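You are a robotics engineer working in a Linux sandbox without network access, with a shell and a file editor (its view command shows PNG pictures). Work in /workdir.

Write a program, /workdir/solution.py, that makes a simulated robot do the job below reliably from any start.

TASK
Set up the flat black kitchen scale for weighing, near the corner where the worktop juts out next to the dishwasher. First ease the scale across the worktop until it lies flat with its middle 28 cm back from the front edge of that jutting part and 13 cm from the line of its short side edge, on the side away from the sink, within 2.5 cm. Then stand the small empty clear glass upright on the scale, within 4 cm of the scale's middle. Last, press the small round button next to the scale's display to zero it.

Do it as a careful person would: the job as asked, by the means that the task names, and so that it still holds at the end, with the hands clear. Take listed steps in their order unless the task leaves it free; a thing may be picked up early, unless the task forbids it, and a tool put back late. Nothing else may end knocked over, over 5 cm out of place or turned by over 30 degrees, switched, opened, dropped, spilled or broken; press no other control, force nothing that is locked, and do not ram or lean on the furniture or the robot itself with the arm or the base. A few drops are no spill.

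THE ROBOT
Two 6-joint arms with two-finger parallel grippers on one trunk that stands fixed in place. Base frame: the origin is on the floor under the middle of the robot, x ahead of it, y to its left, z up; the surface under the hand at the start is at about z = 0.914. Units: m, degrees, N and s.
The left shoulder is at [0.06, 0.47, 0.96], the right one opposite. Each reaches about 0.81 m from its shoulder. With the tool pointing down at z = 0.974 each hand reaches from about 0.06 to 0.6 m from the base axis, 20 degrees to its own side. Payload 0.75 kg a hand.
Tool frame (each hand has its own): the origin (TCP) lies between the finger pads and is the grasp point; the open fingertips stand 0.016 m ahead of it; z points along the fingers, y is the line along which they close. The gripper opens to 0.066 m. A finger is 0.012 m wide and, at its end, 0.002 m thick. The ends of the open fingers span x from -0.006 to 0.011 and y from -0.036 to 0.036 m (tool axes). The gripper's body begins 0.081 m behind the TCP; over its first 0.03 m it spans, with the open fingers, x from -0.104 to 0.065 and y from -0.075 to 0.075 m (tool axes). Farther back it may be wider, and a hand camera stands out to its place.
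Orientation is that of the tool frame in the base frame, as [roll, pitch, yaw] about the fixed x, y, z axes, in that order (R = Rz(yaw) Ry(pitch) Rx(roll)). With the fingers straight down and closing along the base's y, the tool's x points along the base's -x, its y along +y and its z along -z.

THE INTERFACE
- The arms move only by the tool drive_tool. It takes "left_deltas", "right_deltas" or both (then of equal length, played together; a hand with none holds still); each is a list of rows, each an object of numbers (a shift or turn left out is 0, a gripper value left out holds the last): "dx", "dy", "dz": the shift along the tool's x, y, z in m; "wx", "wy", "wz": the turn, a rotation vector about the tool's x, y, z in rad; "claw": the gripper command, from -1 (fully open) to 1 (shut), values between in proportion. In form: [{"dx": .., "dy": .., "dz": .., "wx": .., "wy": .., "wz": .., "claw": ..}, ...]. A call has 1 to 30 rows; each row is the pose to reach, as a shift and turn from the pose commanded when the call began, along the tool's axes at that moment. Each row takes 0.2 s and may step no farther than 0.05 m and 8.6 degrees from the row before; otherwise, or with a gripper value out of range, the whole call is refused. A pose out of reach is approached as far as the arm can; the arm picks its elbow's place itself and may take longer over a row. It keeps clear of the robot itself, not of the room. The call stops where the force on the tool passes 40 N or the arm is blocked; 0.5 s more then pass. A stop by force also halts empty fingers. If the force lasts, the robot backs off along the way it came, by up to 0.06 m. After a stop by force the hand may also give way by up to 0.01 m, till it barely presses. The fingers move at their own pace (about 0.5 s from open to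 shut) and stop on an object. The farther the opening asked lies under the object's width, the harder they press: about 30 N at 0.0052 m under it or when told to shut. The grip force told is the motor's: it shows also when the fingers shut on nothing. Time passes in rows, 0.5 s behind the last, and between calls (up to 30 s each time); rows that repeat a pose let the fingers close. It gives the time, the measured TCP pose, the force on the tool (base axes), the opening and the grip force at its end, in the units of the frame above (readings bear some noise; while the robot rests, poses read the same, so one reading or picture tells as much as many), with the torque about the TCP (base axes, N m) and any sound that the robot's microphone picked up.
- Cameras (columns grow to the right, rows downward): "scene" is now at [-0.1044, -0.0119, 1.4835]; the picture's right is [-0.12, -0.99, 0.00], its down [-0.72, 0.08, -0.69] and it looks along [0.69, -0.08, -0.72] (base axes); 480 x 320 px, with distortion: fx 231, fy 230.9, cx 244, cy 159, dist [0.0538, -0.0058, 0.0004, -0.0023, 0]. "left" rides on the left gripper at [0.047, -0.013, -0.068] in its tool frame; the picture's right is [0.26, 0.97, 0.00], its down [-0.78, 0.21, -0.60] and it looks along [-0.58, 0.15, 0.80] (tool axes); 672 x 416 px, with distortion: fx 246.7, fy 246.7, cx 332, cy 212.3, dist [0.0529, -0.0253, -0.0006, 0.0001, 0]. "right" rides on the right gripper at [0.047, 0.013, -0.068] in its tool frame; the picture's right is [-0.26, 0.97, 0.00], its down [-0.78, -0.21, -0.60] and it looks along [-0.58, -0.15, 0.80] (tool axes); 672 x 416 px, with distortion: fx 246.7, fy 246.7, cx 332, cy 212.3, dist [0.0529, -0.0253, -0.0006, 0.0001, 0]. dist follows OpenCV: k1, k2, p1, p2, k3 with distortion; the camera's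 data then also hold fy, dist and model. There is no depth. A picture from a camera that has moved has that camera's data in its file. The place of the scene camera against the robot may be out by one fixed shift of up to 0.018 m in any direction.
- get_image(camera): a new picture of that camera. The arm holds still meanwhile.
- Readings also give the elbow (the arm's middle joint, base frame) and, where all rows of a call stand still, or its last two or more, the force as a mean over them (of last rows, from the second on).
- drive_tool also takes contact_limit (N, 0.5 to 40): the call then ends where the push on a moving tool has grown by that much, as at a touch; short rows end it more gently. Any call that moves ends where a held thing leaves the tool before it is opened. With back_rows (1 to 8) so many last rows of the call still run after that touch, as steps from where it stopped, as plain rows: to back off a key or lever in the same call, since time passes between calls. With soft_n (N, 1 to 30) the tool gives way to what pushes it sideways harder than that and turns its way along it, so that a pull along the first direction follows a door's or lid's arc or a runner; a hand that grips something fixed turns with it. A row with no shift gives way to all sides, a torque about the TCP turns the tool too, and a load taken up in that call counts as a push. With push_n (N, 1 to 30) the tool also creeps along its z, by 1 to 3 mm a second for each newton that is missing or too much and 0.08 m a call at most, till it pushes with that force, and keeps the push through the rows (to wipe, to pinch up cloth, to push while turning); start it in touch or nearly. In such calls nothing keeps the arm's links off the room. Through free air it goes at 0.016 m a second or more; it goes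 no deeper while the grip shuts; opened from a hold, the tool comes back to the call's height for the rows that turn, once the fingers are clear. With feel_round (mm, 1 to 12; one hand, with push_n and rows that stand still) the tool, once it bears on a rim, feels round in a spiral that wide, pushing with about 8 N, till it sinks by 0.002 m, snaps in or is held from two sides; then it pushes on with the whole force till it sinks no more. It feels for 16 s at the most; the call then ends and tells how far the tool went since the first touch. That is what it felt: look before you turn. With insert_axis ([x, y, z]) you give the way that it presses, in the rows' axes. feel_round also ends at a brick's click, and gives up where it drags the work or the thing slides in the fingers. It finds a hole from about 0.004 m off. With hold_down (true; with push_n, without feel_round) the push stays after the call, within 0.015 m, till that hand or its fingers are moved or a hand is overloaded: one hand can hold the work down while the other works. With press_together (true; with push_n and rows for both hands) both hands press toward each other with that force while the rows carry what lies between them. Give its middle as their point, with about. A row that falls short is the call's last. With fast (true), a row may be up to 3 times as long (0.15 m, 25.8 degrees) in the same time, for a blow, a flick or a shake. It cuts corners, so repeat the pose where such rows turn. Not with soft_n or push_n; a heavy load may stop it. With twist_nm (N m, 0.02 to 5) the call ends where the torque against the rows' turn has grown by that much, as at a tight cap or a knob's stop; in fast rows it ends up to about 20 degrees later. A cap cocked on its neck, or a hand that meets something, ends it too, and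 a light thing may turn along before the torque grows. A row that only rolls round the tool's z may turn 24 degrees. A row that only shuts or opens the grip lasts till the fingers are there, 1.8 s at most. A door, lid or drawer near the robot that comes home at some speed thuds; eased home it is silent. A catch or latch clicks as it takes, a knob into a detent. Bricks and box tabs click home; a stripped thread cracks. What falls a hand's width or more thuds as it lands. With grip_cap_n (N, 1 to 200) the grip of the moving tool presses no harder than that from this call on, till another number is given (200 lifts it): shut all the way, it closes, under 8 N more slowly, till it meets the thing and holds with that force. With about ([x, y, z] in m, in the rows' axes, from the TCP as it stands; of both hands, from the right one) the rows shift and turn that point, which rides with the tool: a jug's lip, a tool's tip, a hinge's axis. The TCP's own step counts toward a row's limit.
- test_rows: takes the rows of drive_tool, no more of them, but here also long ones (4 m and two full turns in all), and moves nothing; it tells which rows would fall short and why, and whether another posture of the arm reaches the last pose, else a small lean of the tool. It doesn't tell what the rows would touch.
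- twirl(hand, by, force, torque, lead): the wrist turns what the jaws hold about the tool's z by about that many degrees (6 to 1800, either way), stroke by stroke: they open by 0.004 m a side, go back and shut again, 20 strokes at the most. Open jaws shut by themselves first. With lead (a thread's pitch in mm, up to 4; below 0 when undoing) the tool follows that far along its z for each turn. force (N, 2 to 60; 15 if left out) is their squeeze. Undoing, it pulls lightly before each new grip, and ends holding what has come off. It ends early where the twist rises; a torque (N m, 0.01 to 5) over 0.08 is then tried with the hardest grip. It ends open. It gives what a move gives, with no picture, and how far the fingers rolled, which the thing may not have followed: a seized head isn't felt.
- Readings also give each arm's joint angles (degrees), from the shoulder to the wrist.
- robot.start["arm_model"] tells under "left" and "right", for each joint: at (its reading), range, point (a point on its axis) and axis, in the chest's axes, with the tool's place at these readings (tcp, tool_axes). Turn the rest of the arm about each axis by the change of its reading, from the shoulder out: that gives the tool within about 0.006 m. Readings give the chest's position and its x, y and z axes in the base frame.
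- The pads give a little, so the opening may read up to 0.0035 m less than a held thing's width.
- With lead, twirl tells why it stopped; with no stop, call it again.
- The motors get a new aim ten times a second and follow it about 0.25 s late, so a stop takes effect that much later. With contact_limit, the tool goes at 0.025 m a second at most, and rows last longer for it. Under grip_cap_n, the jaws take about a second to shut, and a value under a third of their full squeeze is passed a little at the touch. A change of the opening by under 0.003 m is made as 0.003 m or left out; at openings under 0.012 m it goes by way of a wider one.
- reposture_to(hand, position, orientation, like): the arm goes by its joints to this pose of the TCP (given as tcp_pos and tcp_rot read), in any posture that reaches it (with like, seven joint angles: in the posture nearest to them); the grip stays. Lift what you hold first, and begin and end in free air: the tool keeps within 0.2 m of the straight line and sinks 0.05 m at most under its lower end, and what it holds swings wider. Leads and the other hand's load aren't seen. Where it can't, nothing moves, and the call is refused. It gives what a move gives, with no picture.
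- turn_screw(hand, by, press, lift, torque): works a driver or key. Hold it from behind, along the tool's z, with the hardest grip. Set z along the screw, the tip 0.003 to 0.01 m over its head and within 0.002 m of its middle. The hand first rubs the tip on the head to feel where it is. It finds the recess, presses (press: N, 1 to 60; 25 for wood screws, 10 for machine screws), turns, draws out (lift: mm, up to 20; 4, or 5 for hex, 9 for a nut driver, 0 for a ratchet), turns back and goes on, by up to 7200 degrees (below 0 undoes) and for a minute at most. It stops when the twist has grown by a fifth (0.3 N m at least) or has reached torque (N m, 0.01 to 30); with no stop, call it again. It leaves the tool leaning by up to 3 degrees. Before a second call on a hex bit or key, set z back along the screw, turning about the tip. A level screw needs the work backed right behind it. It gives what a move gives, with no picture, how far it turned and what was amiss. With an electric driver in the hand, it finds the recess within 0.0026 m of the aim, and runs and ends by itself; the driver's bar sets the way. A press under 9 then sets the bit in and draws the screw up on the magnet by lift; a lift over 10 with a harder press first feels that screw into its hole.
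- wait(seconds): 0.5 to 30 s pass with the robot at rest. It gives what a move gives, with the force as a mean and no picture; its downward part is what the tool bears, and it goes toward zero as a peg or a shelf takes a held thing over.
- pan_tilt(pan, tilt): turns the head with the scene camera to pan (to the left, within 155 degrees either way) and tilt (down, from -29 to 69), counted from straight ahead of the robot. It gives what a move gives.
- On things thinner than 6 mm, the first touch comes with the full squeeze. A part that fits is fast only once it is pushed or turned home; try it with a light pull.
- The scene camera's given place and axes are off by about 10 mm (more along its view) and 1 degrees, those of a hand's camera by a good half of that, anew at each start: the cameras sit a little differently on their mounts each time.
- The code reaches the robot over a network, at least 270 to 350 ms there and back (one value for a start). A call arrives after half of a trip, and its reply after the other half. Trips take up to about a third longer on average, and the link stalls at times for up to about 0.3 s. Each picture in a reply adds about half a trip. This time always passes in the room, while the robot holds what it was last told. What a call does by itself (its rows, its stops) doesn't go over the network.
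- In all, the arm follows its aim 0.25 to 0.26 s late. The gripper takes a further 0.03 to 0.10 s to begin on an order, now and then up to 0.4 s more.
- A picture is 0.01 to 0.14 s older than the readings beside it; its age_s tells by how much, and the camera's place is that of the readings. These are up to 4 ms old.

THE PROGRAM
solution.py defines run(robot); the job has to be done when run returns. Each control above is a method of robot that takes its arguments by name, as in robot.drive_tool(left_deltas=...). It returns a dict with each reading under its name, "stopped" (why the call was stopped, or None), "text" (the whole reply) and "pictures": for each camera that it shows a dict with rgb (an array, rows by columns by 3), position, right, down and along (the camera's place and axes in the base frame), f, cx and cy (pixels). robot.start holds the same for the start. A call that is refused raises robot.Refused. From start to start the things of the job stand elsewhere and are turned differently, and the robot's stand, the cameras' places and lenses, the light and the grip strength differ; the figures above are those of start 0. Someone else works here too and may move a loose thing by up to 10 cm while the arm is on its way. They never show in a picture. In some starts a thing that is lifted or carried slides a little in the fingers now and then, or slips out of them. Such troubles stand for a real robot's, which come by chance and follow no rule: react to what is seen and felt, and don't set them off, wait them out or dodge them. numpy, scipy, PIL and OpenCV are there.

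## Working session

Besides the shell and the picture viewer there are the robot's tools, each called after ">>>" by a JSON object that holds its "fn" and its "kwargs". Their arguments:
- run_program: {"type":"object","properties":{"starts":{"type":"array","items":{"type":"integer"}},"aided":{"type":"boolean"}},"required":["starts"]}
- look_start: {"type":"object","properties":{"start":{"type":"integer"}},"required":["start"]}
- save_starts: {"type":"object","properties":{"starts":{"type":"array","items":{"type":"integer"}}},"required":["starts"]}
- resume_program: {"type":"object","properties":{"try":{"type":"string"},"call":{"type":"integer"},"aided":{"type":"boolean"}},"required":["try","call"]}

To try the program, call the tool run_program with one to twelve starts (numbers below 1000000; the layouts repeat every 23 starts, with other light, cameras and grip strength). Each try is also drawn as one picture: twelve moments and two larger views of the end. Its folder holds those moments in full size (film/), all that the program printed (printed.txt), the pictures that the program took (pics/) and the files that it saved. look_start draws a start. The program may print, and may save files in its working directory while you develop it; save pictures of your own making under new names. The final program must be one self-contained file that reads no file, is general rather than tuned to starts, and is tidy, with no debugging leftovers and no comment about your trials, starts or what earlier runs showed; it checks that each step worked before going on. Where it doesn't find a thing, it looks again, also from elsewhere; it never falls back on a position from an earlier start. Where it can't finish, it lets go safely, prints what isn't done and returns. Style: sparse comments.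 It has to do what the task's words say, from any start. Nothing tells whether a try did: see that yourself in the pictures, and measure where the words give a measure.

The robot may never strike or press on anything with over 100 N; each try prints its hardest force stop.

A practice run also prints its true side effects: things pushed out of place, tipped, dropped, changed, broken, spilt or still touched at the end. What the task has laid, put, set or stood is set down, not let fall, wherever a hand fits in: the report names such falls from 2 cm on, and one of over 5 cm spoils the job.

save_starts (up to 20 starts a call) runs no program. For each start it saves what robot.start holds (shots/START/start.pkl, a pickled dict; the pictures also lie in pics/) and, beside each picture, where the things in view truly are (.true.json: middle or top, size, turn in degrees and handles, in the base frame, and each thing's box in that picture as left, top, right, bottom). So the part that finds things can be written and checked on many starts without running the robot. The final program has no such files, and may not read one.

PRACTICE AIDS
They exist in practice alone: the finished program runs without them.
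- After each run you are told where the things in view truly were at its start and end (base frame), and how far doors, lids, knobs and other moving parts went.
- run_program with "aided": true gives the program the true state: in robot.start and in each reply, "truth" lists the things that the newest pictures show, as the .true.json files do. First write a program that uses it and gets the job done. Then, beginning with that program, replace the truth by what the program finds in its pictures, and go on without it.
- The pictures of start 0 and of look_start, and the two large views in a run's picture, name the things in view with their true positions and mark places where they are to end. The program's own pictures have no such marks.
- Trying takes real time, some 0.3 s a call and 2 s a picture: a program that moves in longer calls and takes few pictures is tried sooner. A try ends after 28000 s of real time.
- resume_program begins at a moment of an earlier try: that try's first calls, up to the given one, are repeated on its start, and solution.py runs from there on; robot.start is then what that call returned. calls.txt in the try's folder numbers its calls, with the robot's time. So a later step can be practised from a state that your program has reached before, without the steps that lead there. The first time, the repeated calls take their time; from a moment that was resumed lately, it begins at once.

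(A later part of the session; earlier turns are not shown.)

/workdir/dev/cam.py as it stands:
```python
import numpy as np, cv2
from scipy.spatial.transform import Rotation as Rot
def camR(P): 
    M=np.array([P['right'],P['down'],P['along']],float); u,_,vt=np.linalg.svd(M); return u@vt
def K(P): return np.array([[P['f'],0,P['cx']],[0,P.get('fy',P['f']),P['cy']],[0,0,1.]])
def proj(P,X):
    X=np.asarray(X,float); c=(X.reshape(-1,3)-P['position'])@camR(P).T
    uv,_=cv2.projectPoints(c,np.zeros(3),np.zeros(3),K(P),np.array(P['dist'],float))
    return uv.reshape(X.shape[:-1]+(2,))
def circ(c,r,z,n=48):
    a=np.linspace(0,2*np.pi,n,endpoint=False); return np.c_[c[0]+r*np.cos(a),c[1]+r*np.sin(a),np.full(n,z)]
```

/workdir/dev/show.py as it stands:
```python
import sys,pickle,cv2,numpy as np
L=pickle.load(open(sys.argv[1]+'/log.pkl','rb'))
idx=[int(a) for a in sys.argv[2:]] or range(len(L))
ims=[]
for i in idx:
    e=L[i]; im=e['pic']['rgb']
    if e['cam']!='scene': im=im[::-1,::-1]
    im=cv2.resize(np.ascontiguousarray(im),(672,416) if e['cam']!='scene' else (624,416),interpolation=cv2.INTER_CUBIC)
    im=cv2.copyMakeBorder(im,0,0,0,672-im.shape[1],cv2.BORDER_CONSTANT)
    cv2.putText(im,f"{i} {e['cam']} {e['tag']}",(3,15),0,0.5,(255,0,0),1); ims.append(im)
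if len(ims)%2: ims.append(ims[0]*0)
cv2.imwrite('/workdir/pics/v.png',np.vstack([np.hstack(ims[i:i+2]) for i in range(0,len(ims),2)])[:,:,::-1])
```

View /workdir/pics/v.png

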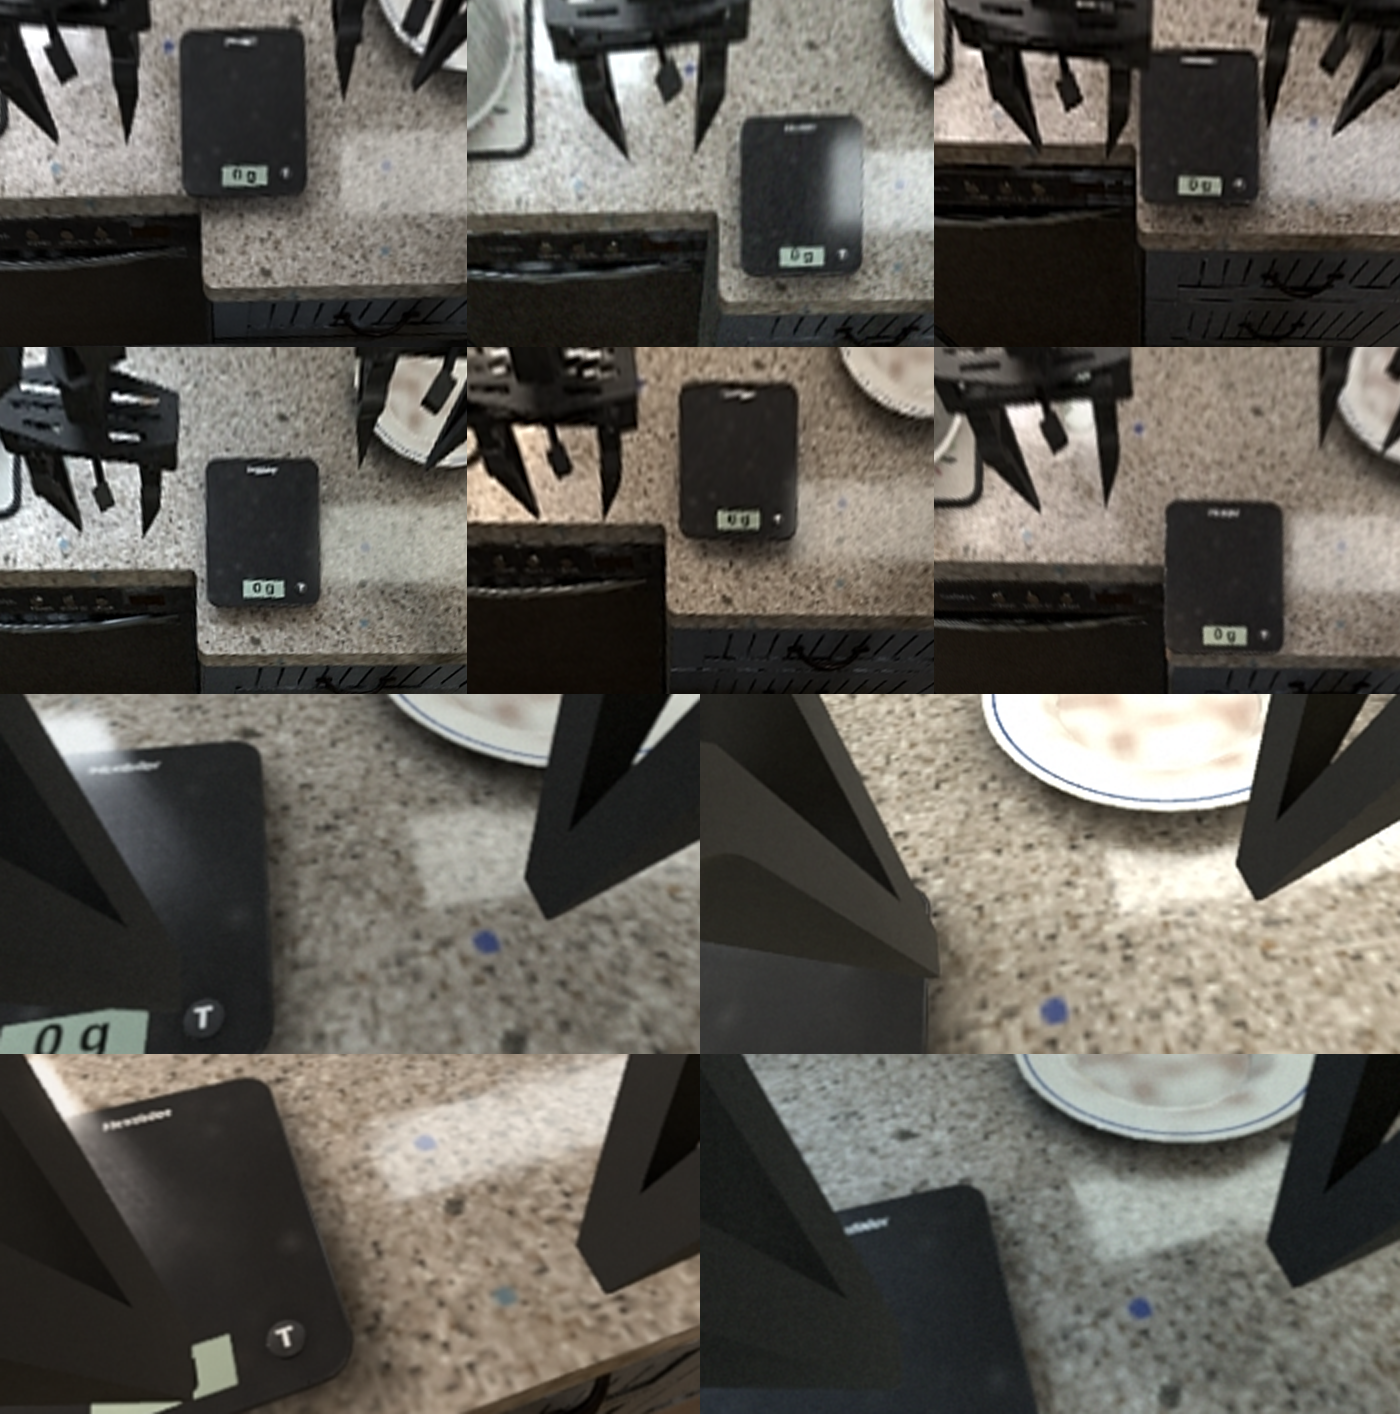

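```bash
cd /workdir; mkdir -p src; cat > src/10_head.py <<'E'
"""Slide the kitchen scale to its place, stand the glass on it and zero it."""
import cv2
import numpy as np
from scipy import ndimage
from scipy.optimize import least_squares
from scipy.spatial.transform import Rotation

WORKTOP = 0.914
GOAL_BACK, GOAL_SIDE = 0.28, 0.13

# Scale axes: x from the display to the far end, y to the left.
SCALE_HALF = np.array([0.11, 0.085])
SCALE_TOP = WORKTOP + 0.018
BUTTON = np.array([-0.086, -0.055])

GLASS_HEIGHT, GLASS_FOOT, GLASS_RIM = 0.075, 0.0245, 0.030

SHOULDER = {"left": np.array([0.06, 0.47, 0.96]), "right": np.array([0.06, -0.47, 0.96])}
UPPER_ARM, FOREARM, HAND_LENGTH, ELBOW_BEND = 0.3059, 0.3, 0.1997, 11.31
FINGERTIP = 0.016
UP = np.array([0.0, 0.0, 1.0])


class Trouble(Exception):
    """A step that cannot be finished."""


def norm(v):
    return float(np.linalg.norm(v))


def heading(degrees):
    return np.array([np.cos(np.radians(degrees)), np.sin(np.radians(degrees))])


def bearing(v):
    return float(np.degrees(np.arctan2(v[1], v[0])))


def turn(points, degrees):
    c, s = heading(degrees)
    return np.asarray(points) @ np.array([[c, s], [-s, c]])


def at_height(xy, z):
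    xy = np.asarray(xy, float)
    return np.concatenate([xy, np.broadcast_to(z, xy.shape[:-1])[..., None]], -1)


E
cat > src/20_arm.py <<'E'
# ---------------------------------------------------------------- arms

def tool_axes(azimuth, tilt=0.0):
    """Fingers tilted from straight down toward the azimuth, their closing line level."""
    return Rotation.from_euler("ZY", [azimuth, -tilt], degrees=True).as_matrix() @ np.diag([-1.0, 1.0, -1.0])


def wrap(degrees):
    return (np.asarray(degrees) + 180.0) % 360.0 - 180.0


def forward(q):
    """Tool pose from the shoulder, for joint angles counted about right-handed axes."""
    upper = Rotation.from_euler("ZY", [q[0], q[1] + ELBOW_BEND], degrees=True)
    fore = Rotation.from_euler("ZY", [q[0], q[1] + q[2]], degrees=True)
    tool = fore * Rotation.from_euler("ZYZ", q[3:], degrees=True)
    return upper.apply(UPPER_ARM * UP) + fore.apply(FOREARM * UP) + tool.apply(HAND_LENGTH * UP), tool.as_matrix()


def inverse(position, axes, near):
    wrist = position - HAND_LENGTH * axes[:, 2]
    span = min(norm(wrist), UPPER_ARM + FOREARM - 3e-4)
    lean = np.arctan2(norm(wrist[:2]), wrist[2])
    upper = np.degrees(lean - np.arccos((UPPER_ARM**2 + span**2 - FOREARM**2) / (2 * UPPER_ARM * span)))
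    fore = np.degrees(lean + np.arccos((FOREARM**2 + span**2 - UPPER_ARM**2) / (2 * FOREARM * span)))
    m = Rotation.from_euler("ZY", [bearing(wrist), fore], degrees=True).as_matrix().T @ axes
    roll, pitch, spin = bearing(m[:2, 2]), np.degrees(np.arccos(np.clip(m[2, 2], -1, 1))), bearing([-m[2, 0], m[2, 1]])
    if abs(wrap(roll - near[3])) > 90:
        roll, pitch, spin = wrap(roll + 180), -pitch, wrap(spin + 180)
    return np.array([bearing(wrist), upper - ELBOW_BEND, fore - upper + ELBOW_BEND, roll, pitch, spin])


class Arm:
    """Moves one arm along straight lines, leading each joint by its sag and friction."""

    SAG = np.array([0.0, 1.35, 0.3, 0.0, 0.15, 0.0])
    FRICTION = np.array([0.15, 0.9, 0.45, 0.15, 0.45, 0.15])
    MAX_SPAN = 0.603

    def __init__(self, rig, hand):
        self.rig, self.hand, self.shoulder = rig, hand, SHOULDER[hand]
        self.side = 1.0 if hand == "left" else -1.0
        self.signs = np.array([-self.side, 1, 1, -self.side, 1, -self.side])
        self.aim = self.goal = (self.position, self.axes)
        self.way, self.trim = np.zeros(6), np.zeros(6)

    def read(self, name):
        return self.rig.state[f"{self.hand}_{name}"]

    @property
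    def position(self):
        return np.array(self.read("tcp_pos"), float)

    @property
    def axes(self):
        return Rotation.from_euler("xyz", self.read("tcp_rot"), degrees=True).as_matrix()

    @property
    def joints(self):
        return np.delete(np.array(self.read("joint angles"), float), 2) * self.signs

    def solve(self, position, axes, near=None):
        return inverse(position - self.shoulder, axes, self.joints if near is None else near)

    def azimuth(self, point):
        return bearing(point[:2] - self.shoulder[:2])

    def reaches(self, position, axes, span=MAX_SPAN):
        return norm(position - HAND_LENGTH * axes[:, 2] - self.shoulder) <= span

    def jump(self, position, axes):
        """Goes by the joints, which also makes the commanded pose known exactly."""
        q = self.solve(position, axes, np.zeros(6))
        self.way = np.sign(q - self.joints)
        self.rig.call("reposture_to", hand=self.hand, position=position.tolist(),
                      orientation=Rotation.from_matrix(axes).as_euler("xyz", degrees=True).tolist(),
                      like=np.insert(q * self.signs, 2, 0.0).tolist())
        self.aim = self.goal = (position, axes)
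        self.trim = np.zeros(6)
        if self.rig.state["stopped"]:
            self.aim = self.goal = (self.position, self.axes)

    def line(self, position, axes, step):
        start, start_axes = self.position, self.axes
        twist = Rotation.from_matrix(start_axes.T @ axes).as_rotvec()
        count = int(max(1, np.ceil(norm(position - start) / step), np.ceil(np.degrees(norm(twist)) / 5)))
        return [(start + (position - start) * k, start_axes @ Rotation.from_rotvec(twist * k).as_matrix())
                for k in np.arange(1, count + 1) / count]

    def plan(self, path):
        """Commanded poses, each with the way that the joints last moved."""
        q = self.solve(self.position, self.axes)
        way, last, aims = self.way, self.solve(*self.aim), []
        for position, axes in path:
            wanted = self.solve(position, axes, q)
            way = np.clip(way + (wanted - q) / 0.08, -1, 1)
            q = wanted
            led = q - self.SAG + self.FRICTION * way + self.trim
            led[2] = max(led[2], ELBOW_BEND + 3.5)
            parts = 1 + int(max(np.abs(led - last) / [4, 4, 7, 7, 6, 7]))
            while True:
                poses = [forward(last + (led - last) * k / parts) for k in range(parts + 1)]
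                if all(norm(a[0] - b[0]) < 0.045 and np.trace(a[1].T @ b[1]) > 1 + 2 * np.cos(np.radians(8))
                       for a, b in zip(poses, poses[1:])):
                    break
                parts += 1
            aims += [(p + self.shoulder, r, way) for p, r in poses[1:]]
            last = led
        return aims

    def follow(self, path, **options):
        """Returns False when the arm was stopped on the way."""
        aims = self.plan(path)
        self.goal = path[-1]
        for first in range(0, len(aims), 30):
            part, (start, axes) = aims[first:first + 30], self.aim
            rows = [dict(zip(("dx", "dy", "dz", "wx", "wy", "wz"),
                             map(float, (*axes.T @ (p - start), *Rotation.from_matrix(axes.T @ r).as_rotvec()))))
                    for p, r, _ in part]
            reply = self.rig.call("drive_tool", **{f"{self.hand}_deltas": rows}, **options)
            self.aim, self.way = part[-1][:2], part[-1][2]
            if reply["stopped"] or "commanded pose" in reply["text"] or norm(self.position - self.aim[0]) > 0.06:
                self.aim = self.goal = (self.position, self.axes)
                self.way, self.trim = np.zeros(6), np.zeros(6)
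                return False
        return True

    def learn(self):
        """Takes the present lag of the joints, in free air, into the next commands."""
        lead = self.solve(*self.aim) - self.solve(self.position, self.axes)
        self.trim = np.clip(lead + self.SAG - self.FRICTION * self.way, -1.5, 1.5)

    def move(self, position, axes=None, step=0.025, within=None, **options):
        position = np.asarray(position, float)
        axes = self.goal[1] if axes is None else axes
        if not self.follow(self.line(position, axes, step), **options):
            return False
        for _ in range(4 if within else 0):
            self.learn()
            if norm(self.position - position) < within:
                break
            if not self.follow(self.line(position, axes, step)):
                return False
        return True

    def grip(self, claw, rows=3, **options):
        self.rig.call("drive_tool", **{f"{self.hand}_deltas": [{"claw": float(claw)}] * rows}, **options)
        return self.read("gripper_width")

    def park(self):
        spot = at_height(self.shoulder[:2] + 0.24 * heading(-7 * self.side), 1.17)
        self.jump(spot, tool_axes(self.azimuth(spot)))


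class Rig:
    def __init__(self, robot):
        self.robot, self.state = robot, dict(robot.start)
        self.left, self.right = Arm(self, "left"), Arm(self, "right")

    def call(self, name, **arguments):
        reply = getattr(self.robot, name)(**arguments)
        self.state.update(reply)
        return reply

    def picture(self, camera):
        return self.call("get_image", camera=camera)["pictures"][camera]


E
cat > dev/hooks.py <<'E'
import pickle as _pk
_LOG=[]; _TRUTH={}; _TAG=['']
_call=Rig.call
def _logged(self,name,**a):
    r=_call(self,name,**a)
    for t in r.get('truth') or []: _TRUTH[t['name']]=t
    if name=='get_image':
        c=a['camera']
        _LOG.append(dict(tag=_TAG[0],cam=c,pic=r['pictures'][c],truth=dict(_TRUTH),read={k:v for k,v in self.state.items() if k not in('pictures','truth','arm_model')}))
        _pk.dump(_LOG,open('log.pkl','wb'))
    else:
        x=[l for l in r['text'].split('\n') if not l.startswith(('left_','right_','chest','head','clock','left joints','right joints','stops so far'))]
        if x: print('   !',r.get('clock'),name,' | '.join(x)[:260])
    return r
Rig.call=_logged
def brief(a,tag=''):
    print(f"{tag:7s} t{a.rig.state['clock']:6.1f}",a.position,'e',np.round((a.position-a.goal[0])*1000).astype(int),'q',a.joints.round().astype(int),'F',np.round(a.read('contact_force')).astype(int),'w',a.read('gripper_width'))
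def snap(rig,cam,tag):
    _TAG[0]=tag; return rig.picture(cam)
E
cat > dev/e4.py <<'E'
def run(robot):
    rig=Rig(robot); L,R=rig.left,rig.right
    L.park(); R.park(); rig.call('pan_tilt',pan=0,tilt=47)
    snap(rig,'scene','park'); snap(rig,'right','park'); snap(rig,'left','park')
    T=lambda n:np.array(_TRUTH[n]['centre'][:2])
    sc=T('kitchen scale'); goal=np.array(_TRUTH['near end of the bench']['top'][:2])+[-.155,-.075]
    R.move(at_height(sc+[-0.06,-0.02],1.1),tool_axes(0,0)); brief(R,'look'); snap(rig,'right','look')
    R.grip(1); snap(rig,'right','lookshut')
    ax=tool_axes(R.azimuth(goal),20)
    R.move(at_height(sc,0.975),ax,within=0.002); brief(R,'above'); snap(rig,'right','above')
    for z in np.arange(0.96,0.93,-0.003):
        R.move(at_height(sc,z)); brief(R,'dn')
        if R.position[2]-z>0.003: break
    n=int(norm(goal-sc)/0.02)+1
    for k in range(1,n+1):
        R.move(at_height(sc+(goal-sc)*k/n,z),step=0.007); snap(rig,'scene','drag'); brief(R,'drag'); print(T('kitchen scale'),_TRUTH['kitchen scale']['yaw'])
    R.move(R.position+0.05*UP); brief(R,'up')
    R.park(); snap(rig,'scene','end')
E
cat src/10_head.py src/20_arm.py dev/hooks.py dev/e4.py > solution.py
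```

```text
(no output)
```

>>> {"fn": "run_program", "kwargs": {"starts": [0], "aided": true}}

```text
start 0: the program ran to its end; ended at 43 s after 33 calls; force stops 0; side effects: none; picture: runs/008_start0/film.png
truly, at the start (base frame, m): kitchen scale middle [0.443, -0.05, 0.923], turned -90.0 degrees; near end of the bench top [0.655, -0.045, 0.914], turned -90.0 degrees; juice glass middle [0.614, 0.191, 0.952], turned -112.0 degrees; kitchen scale tare button middle [0.357, -0.105, 0.933], slid to -0.0 (shut 0.0, open 0.002); dishwasher start button middle [0.377, 0.182, 0.808], slid to -0.0 (shut 0.0, open 0.003); dishwasher quick button middle [0.377, 0.24, 0.808], slid to -0.0 (shut 0.0, open 0.003); dishwasher power button middle [0.377, 0.298, 0.808], slid to -0.0 (shut 0.0, open 0.003); used dinner plate middle [0.615, -0.36, 0.926], turned -90.0 degrees; cutlery drawer middle [0.526, -0.289, 0.751], slid to 0.0 (shut 0.0, open 0.59); spray trigger middle [0.715, 0.165, 1.144], turned to -0.0 degrees (shut 0.0, open 22.0)
truly, at the end (base frame, m): kitchen scale middle [0.444, -0.052, 0.923], turned -90.0 degrees; near end of the bench top [0.655, -0.045, 0.914], turned -90.0 degrees; juice glass middle [0.614, 0.191, 0.952], turned -112.0 degrees; kitchen scale tare button middle [0.358, -0.107, 0.933], slid to -0.0 (shut 0.0, open 0.002); salad spinner bowl middle [0.588, 0.442, 0.984], turned -90.0 degrees; salad spinner basket middle [0.588, 0.442, 0.977], turned -90.0 degrees; used cereal bowl middle [0.56, -0.6, 0.948], turned -90.0 degrees; dishwasher power button middle [0.377, 0.298, 0.808], slid to -0.0 (shut 0.0, open 0.003); striped tea towel middle [0.478, 0.698, 0.929], its own corners [[0.507, 0.805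, 0.843], [0.314, 0.666, 0.861], [0.511, 0.6, 0.921], [0.376, 0.711, 0.941]], 25% lying open; used dinner plate middle [0.615, -0.36, 0.926], turned -90.0 degrees; dishwasher quick button middle [0.377, 0.24, 0.808], slid to -0.0 (shut 0.0, open 0.003); frying pan middle [0.699, 0.52, 0.986], turned 77.0 degrees; used coffee mug middle [0.54, -0.76, 0.961], turned -130.0 degrees; printed drying mat middle [0.666, 0.503, 0.917], turned -90.0 degrees; dishwasher start button middle [0.377, 0.182, 0.808], slid to -0.0 (shut 0.0, open 0.003)
truly, parts that move: kitchen scale tare button slides from 0 (shut) to 2 (open) mm: -0 at the start, -0 to -0 on the way, -0 at the end; dishwasher start button slides from 0 (shut) to 3 (open) mm: -0 at the start, -0 to -0 on the way, -0 at the end; dishwasher quick button slides from 0 (shut) to 3 (open) mm: -0 at the start, -0 to -0 on the way, -0 at the end; dishwasher power button slides from 0 (shut) to 3 (open) mm: -0 at the start, -0 to -0 on the way, -0 at the end; cutlery drawer slides from 0 (shut) to 590 (open) mm: 0 at the start, 0 to 0 on the way, 0 at the end; spray trigger turns from 0 (shut) to 22 (open) degrees: -0 at the start, -0 to -0 on the way, -0 at the end; utensil drawer slides from 0 (shut) to 590 (open) mm: 0 at the start, 0 to 0 on the way, 0 at the end
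look    t  12.8 [ 0.3765 -0.0791  1.0931] e [-7 -9 -7] q [ 51  42  19   0 120  51] F [-12 -14  -7] w 0.066
above   t  24.1 [ 0.4422 -0.0493  0.9748] e [-1  1  0] q [49 30 65 -4 65 11] F [-6 -7  1] w 0.0
dn      t  25.6 [ 0.4443 -0.0484  0.9629] e [1 2 3] q [49 31 67 -4 63 11] F [0 1 6] w 0.0
dn      t  26.8 [ 0.4444 -0.049   0.9585] e [1 1 2] q [49 31 67 -4 62 11] F [3 2 7] w 0.0
dn      t  27.8 [ 0.4444 -0.0488  0.9566] e [1 1 3] q [49 31 68 -4 62 11] F [1 1 7] w 0.0
dn      t  28.9 [ 0.4446 -0.0487  0.9542] e [2 1 3] q [49 31 68 -4 61 11] F [1 0 7] w 0.0
drag    t  30.4 [ 0.4529 -0.0577  0.9508] e [-2  6  0] q [47 31 69 -3 60  9] F [14 18  2] w 0.0
[ 0.443 -0.05 ] -90.0
drag    t  32.6 [ 0.4632 -0.0719  0.9507] e [-3  6  0] q [45 30 70 -2 60  7] F [14 18  2] w 0.0
[ 0.444 -0.051] -90.0
drag    t  34.8 [ 0.473  -0.0868  0.9508] e [-4  5  0] q [43 30 71 -1 60  4] F [15 17  2] w 0.0
[ 0.444 -0.052] -90.0
drag    t  36.9 [ 0.488  -0.1051  0.9507] e [-1  1  0] q [41 29 71  0 60  2] F [10  9 -1] w 0.0
[ 0.444 -0.052] -90.0
drag    t  38.8 [ 0.4984 -0.116   0.951 ] e [-2  4  0] q [39 29 71  0 59  0] F [-1  3 -4] w 0.0
[ 0.444 -0.052] -90.0
up      t  40.6 [ 0.4978 -0.1149  0.9963] e [-1  1 -5] q [39 29 63  0 69  0] F [ 3  1 -8] w 0.0
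```

```bash
cd /workdir
cat > dev/v3.py <<'E'
import sys,pickle,json; sys.path.insert(0,'dev')
from cam import *
from scipy import ndimage
tiles=[]
for s in (0,2,5,8,10,15,17,20):
    d=pickle.load(open(f'shots/{s}/start.pkl','rb')); P=d['pictures']['left']
    im=np.ascontiguousarray(P['rgb'][::-1,::-1][0:175,190:480])
    f=np.log(cv2.GaussianBlur(im.astype(np.float32),(0,0),1.0)+10)
    a=f[...,1]-f[...,0]; b=f[...,1]-f[...,2]
    a=a-np.median(a); b=b-np.median(b)
    v=lambda t:np.dstack([np.clip(t*1200+80,0,255).astype(np.uint8)]*3)
    tiles.append(np.hstack([im,v(a),v(a+0.5*b),v(a+b),v(b)]))
cv2.imwrite('pics/v.png',np.vstack(tiles)[:,:,::-1])
E
python3 dev/v3.py
```

```text
(no output)
```

View /workdir/pics/v.png

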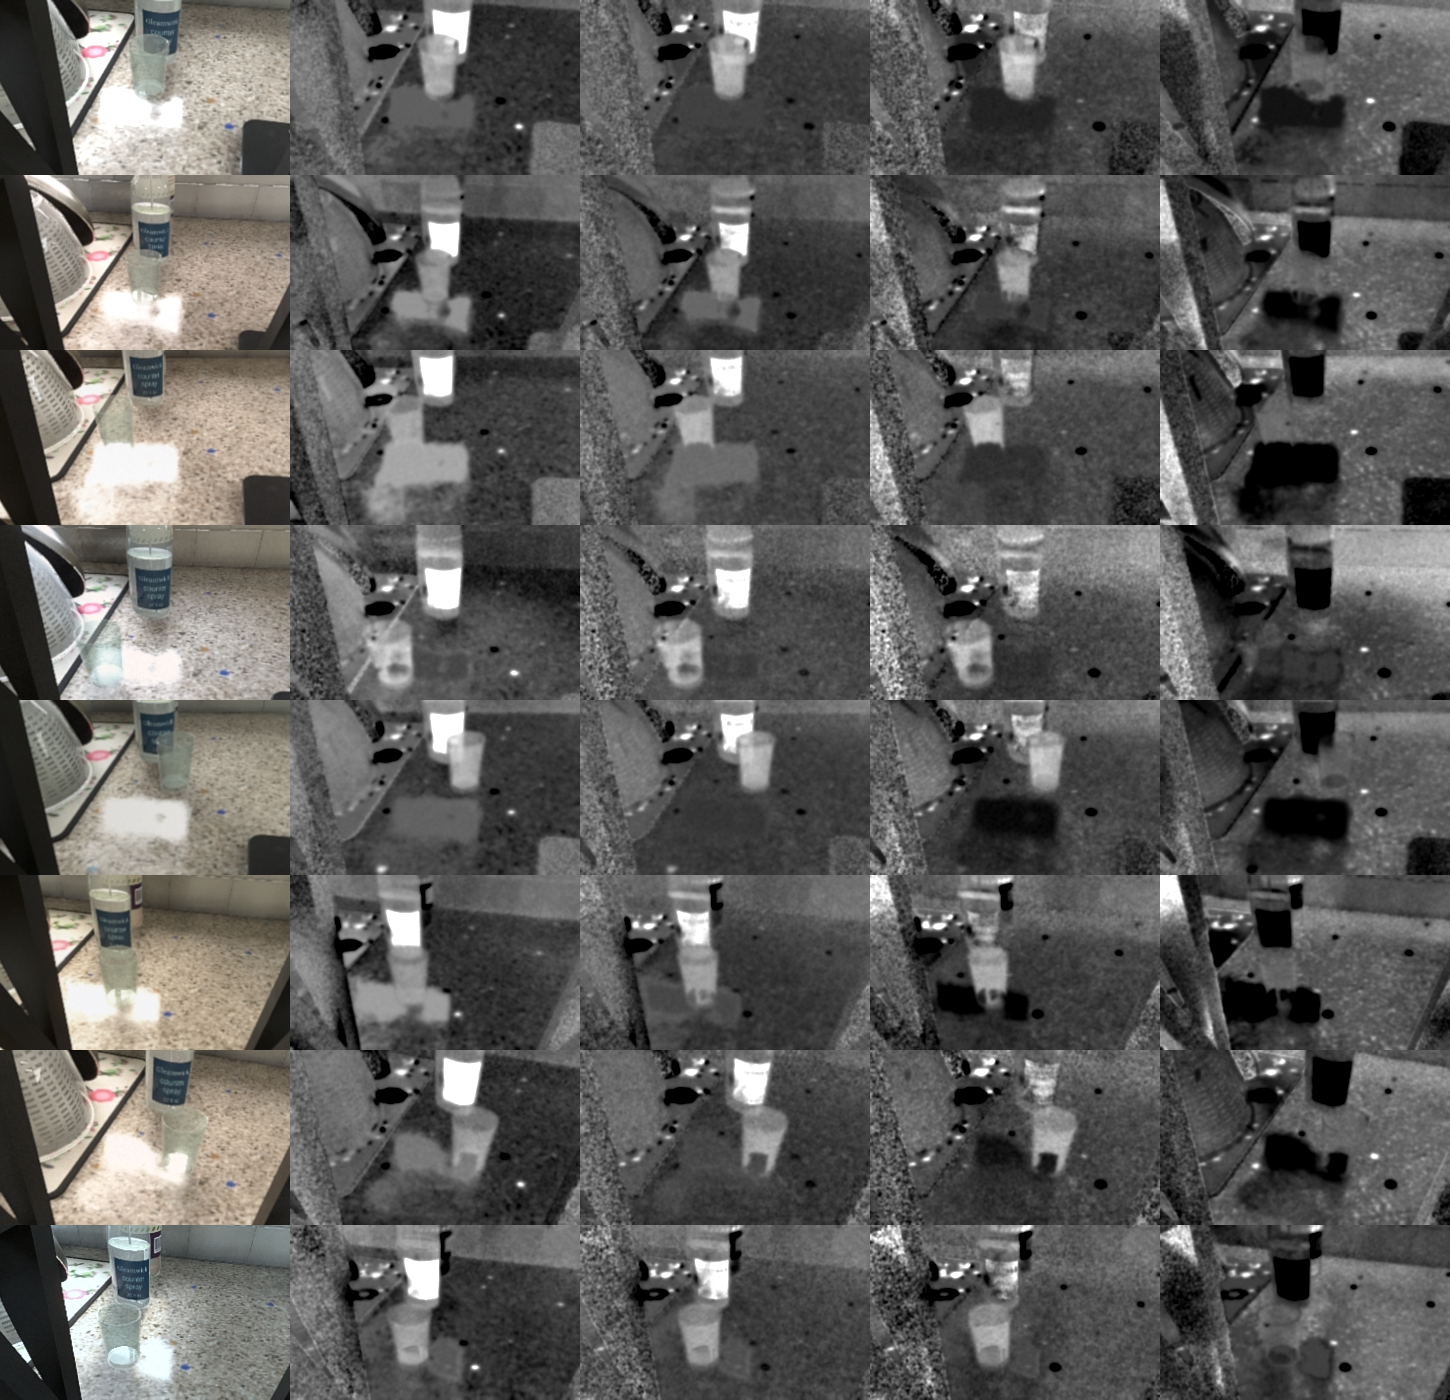

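```bash
cd /workdir; python3 dev/show.py runs/008_start0 1 2 3 4 5 6
```

```text
(no output)
```

View /workdir/pics/v.png

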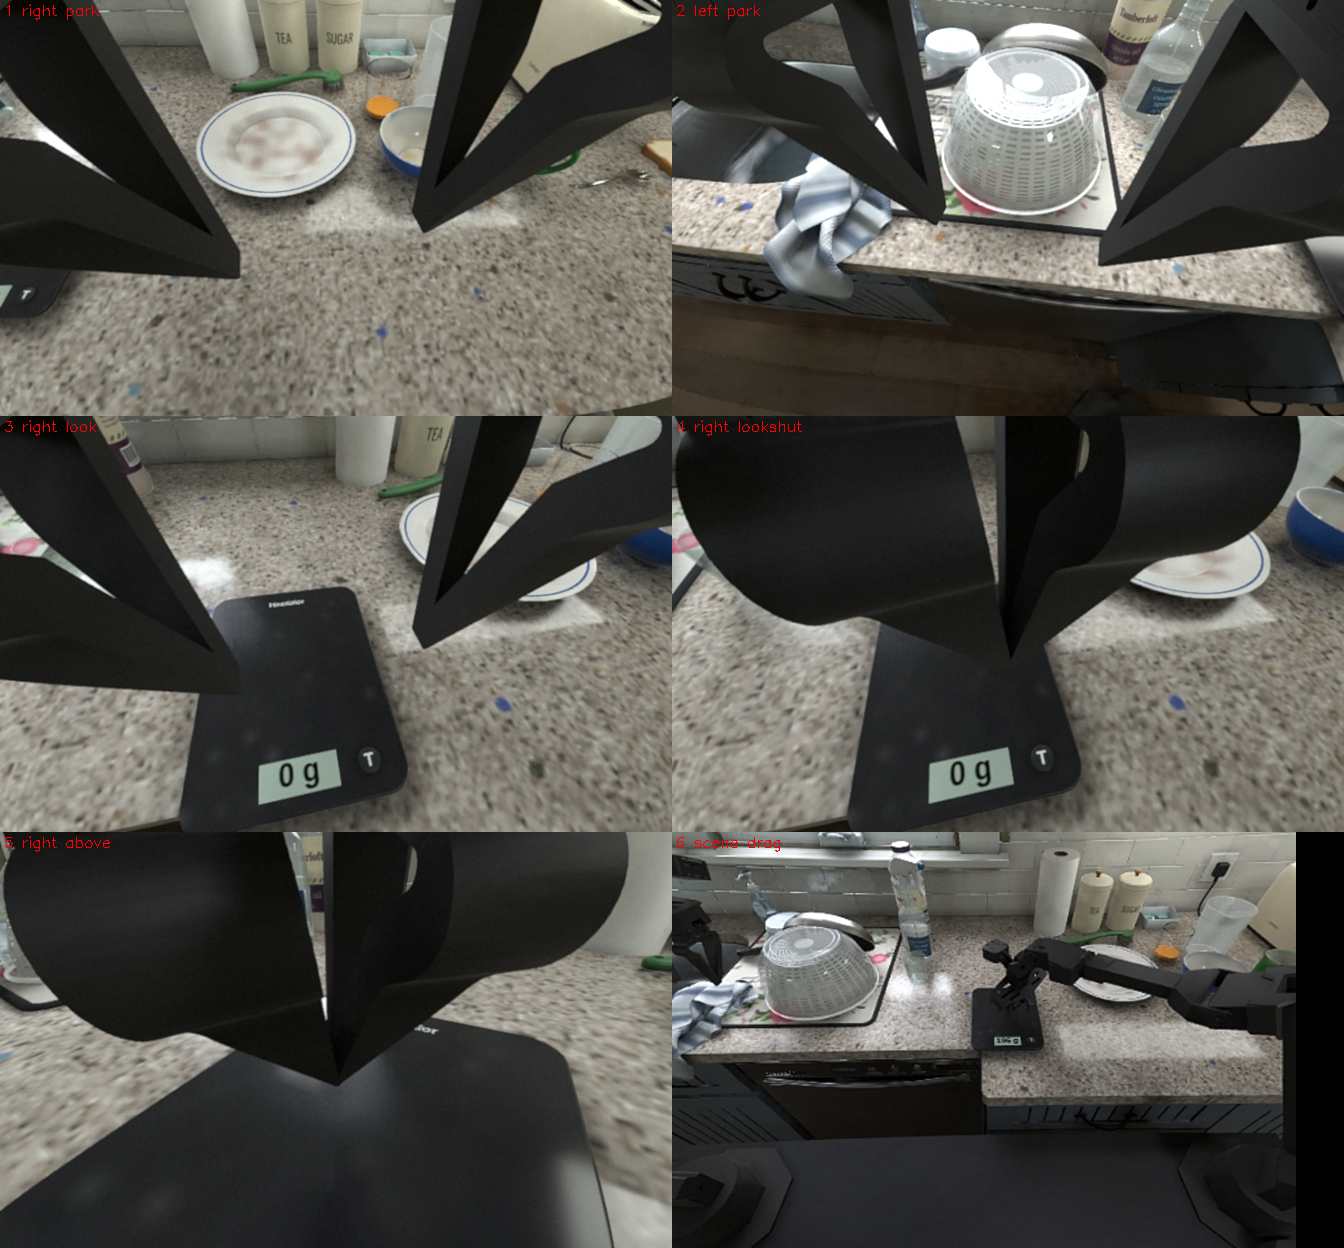

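```bash
cd /workdir
cat > src/30_view.py <<'E'
# ---------------------------------------------------------------- cameras

class View:
    """A picture and the place of its camera."""

    def __init__(self, picture):
        self.rgb = np.asarray(picture["rgb"], np.float32)
        self.position = np.array(picture["position"], float)
        self.axes = Rotation.from_matrix(np.array([picture[k] for k in ("right", "down", "along")], float).T).as_matrix()
        self.focal = np.array([picture["f"], picture.get("fy", picture["f"])], float)
        self.centre = np.array([picture["cx"], picture["cy"]], float)
        self.dist = np.array(picture.get("dist", np.zeros(5)), float)
        self.hidden = np.zeros(self.rgb.shape[:2], np.float32)

    def moved(self, shift, twist=(0, 0, 0)):
        view = copy.copy(self)
        view.position = self.position + shift
        view.axes = Rotation.from_rotvec(twist).as_matrix() @ self.axes
        return view

    def distort(self, x, y):
        k1, k2, p1, p2, k3 = self.dist
        r2 = np.minimum(x * x + y * y, 3.0)
        gain = 1 + r2 * (k1 + r2 * (k2 + r2 * k3))
        return np.stack([x * gain + 2 * p1 * x * y + p2 * (r2 + 2 * x * x),
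                         y * gain + 2 * p2 * x * y + p1 * (r2 + 2 * y * y)], -1)

    def project(self, points):
        local = (points - self.position) @ self.axes
        depth = np.maximum(local[..., 2], 1e-4)
        x, y = (np.clip(local[..., k] / depth, -4, 4) for k in (0, 1))
        return self.distort(x, y) * self.focal + self.centre

    def onto(self, pixels, z):
        """Where the pixels' rays meet the level z."""
        seen = (np.asarray(pixels, float) - self.centre) / self.focal
        flat = seen
        for _ in range(6):
            flat = flat + seen - self.distort(flat[..., 0], flat[..., 1])
        rays = at_height(flat, 1.0) @ self.axes.T
        return self.position[:2] + rays[..., :2] * ((z - self.position[2]) / rays[..., 2])[..., None]

    def sample(self, image, points):
        """The image at these points in space; nan where they are out of sight."""
        pixels = self.project(points)
        where = [pixels[..., 1], pixels[..., 0]]
        values = ndimage.map_coordinates(image, where, order=1, cval=np.nan)
        return np.where(ndimage.map_coordinates(self.hidden, where, order=0, cval=1) > 0, np.nan, values)

    def light(self, blur=0.6):
        return cv2.GaussianBlur(self.rgb.mean(2), (0, 0), blur)


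def grid(*axes):
    return np.stack(np.meshgrid(*axes, indexing="ij"), -1)


def span(half, step):
    count = int(round(half / step))
    return np.arange(-count, count + 1) * step


def climb(score, start, halves, steps, rounds=2):
    """Best point of a grid, then of ever finer grids round it."""
    best, halves, steps = np.array(start, float), np.array(halves, float), np.array(steps, float)
    for _ in range(rounds + 1):
        points = best + grid(*map(span, halves, steps)).reshape(-1, len(best))
        scores = np.concatenate([score(points[k:k + 4000]) for k in range(0, len(points), 4000)])
        best, top = points[np.argmax(scores)], float(scores.max())
        halves, steps = np.minimum(halves, 1.2 * steps), 0.4 * steps
    return best, top


E
sed -i 's/^import cv2$/import copy\n\nimport cv2/' src/10_head.py
cat > dev/fitfinger.py <<'E'
import pickle,sys
exec(open('src/10_head.py').read()+open('src/30_view.py').read())
from scipy.optimize import minimize
V=[]
for s in range(23):
    d=pickle.load(open(f'shots/{s}/start.pkl','rb'))
    for h in ('left','right'):
        v=View(d['pictures'][h]); p=np.array(d[h+'_tcp_pos']); R=Rotation.from_euler('xyz',d[h+'_tcp_rot'],degrees=True).as_matrix()
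        v.position=R.T@(v.position-p); v.axes=R.T@v.axes; v.L=np.log(v.light(1.0)+15); V.append(v)
print(V[0].position,V[1].position)
def outline(m):
    xa,xb,al,ga,be,gb,t=m; P=[];N=[]
    for s in (-1,1):
        A=np.array([xa,s*.033,.016]);B=np.array([xb,s*(.033+t),.016])
        c=[A+np.array([-al,s*ga,-1])*.028,A,B,B+np.array([be,s*gb,-1])*.018]
        mid=np.mean(c,0)
        for a,b,n in zip(c,c[1:],(12,6,12)):
            k=(np.arange(n)+.5)/n; P.append(a+(b-a)*k[:,None]); d=(b-a)/norm(b-a)
            nn=np.cross(d,a-np.array([.047,0,-.068])); nn/=norm(nn); nn*=np.sign(nn@((a+b)/2-mid)); N.append(np.tile(nn,(n,1)))
    return np.vstack(P),np.vstack(N)
def sc(v,P,N,T,w):
    X=P[None]-T[:,None]
    return np.nan_to_num(np.clip(v.sample(v.L,X+N*w)-v.sample(v.L,X-N*w),-.3,.9)).mean(1)
m=np.array([-.005,.006,.2,0.05,.2,.45,.001])
for it in range(4):
    P,N=outline(m); T=[]
    for v in V:
        t,_=climb(lambda T:sc(v,P,N,T,.002),[0,0,0],[.014]*3,[.002]*3,0)
        t,s=climb(lambda T:sc(v,P,N,T,.0007),t,[.002]*3,[.0007]*3,1); T.append((*t,s))
    T=np.array(T); print(T.mean(0).round(4),T.std(0).round(4),np.abs(T[:,:3]).max(0).round(4),T[:,3].min())
    T[:,0]-=0; 
    f=lambda m:-np.mean([sc(v,*outline(m),t[None,:3],.0015 if it<2 else .0008)[0] for v,t in zip(V,T)])
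    r=minimize(f,m,method='Nelder-Mead',options=dict(initial_simplex=np.vstack([m,m+np.diag([.001,.001,.08,.08,.08,.08,.001])]),maxfev=350)); m=r.x; print(m.round(4),r.fun)
    m[:2]-=T[:,0].mean()
P,N=outline(m); tiles=[]
for v,t in list(zip(V,T))[:12]:
    im=cv2.resize(v.rgb.astype(np.uint8),None,fx=1.4,fy=1.4)
    for u in v.project(P-t[:3]-[-T[:,0].mean(),0,0]): cv2.circle(im,tuple(np.int32(np.round(u*1.4+.2))),1,(255,0,0),-1)
    tiles.append(im[::-1,::-1][190:440,230:700])
cv2.imwrite('pics/v.png',np.vstack([np.hstack(tiles[i:i+3]) for i in range(0,9,3)])[:,:,::-1])
E
time python3 dev/fitfinger.py
```

```text
[ 0.04803777 -0.01230582 -0.06814271] [ 0.04713526  0.01308377 -0.06857093]
[-3.900e-03 -1.000e-04  2.300e-03  5.357e-01] [0.006  0.0039 0.0075 0.1384] [0.0151 0.0107 0.0149] 0.2867737412452698
[-0.0052  0.0053  0.2899  0.0623  0.1774  0.6008  0.0009] -0.6016311049461365
[-7.000e-04  3.000e-04  2.300e-03  5.471e-01] [0.006  0.0037 0.0073 0.1291] [0.0161 0.0106 0.0169] 0.29741811752319336
[-2.500e-03  8.700e-03  2.526e-01  5.290e-02  1.445e-01  8.006e-01
  6.000e-04] -0.6001723408699036
[-0.001   0.0006  0.0032  0.531 ] [0.0055 0.0037 0.0072 0.1065] [0.0126 0.0107 0.0169] 0.374054878950119
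[-1.500e-03  9.800e-03  2.748e-01  6.210e-02  9.970e-02  8.454e-01
 -1.000e-04] -0.5666505098342896
[-3.000e-04  4.000e-04  3.600e-03  5.593e-01] [0.0054 0.0034 0.0072 0.1258] [0.0133 0.0104 0.0169] 0.3534816801548004
[-5.000e-04  1.080e-02  2.819e-01  6.500e-02  1.039e-01  8.133e-01
 -3.000e-04] -0.5767861008644104
real	0m38.135s
user	0m35.496s
sys	0m2.725s
```

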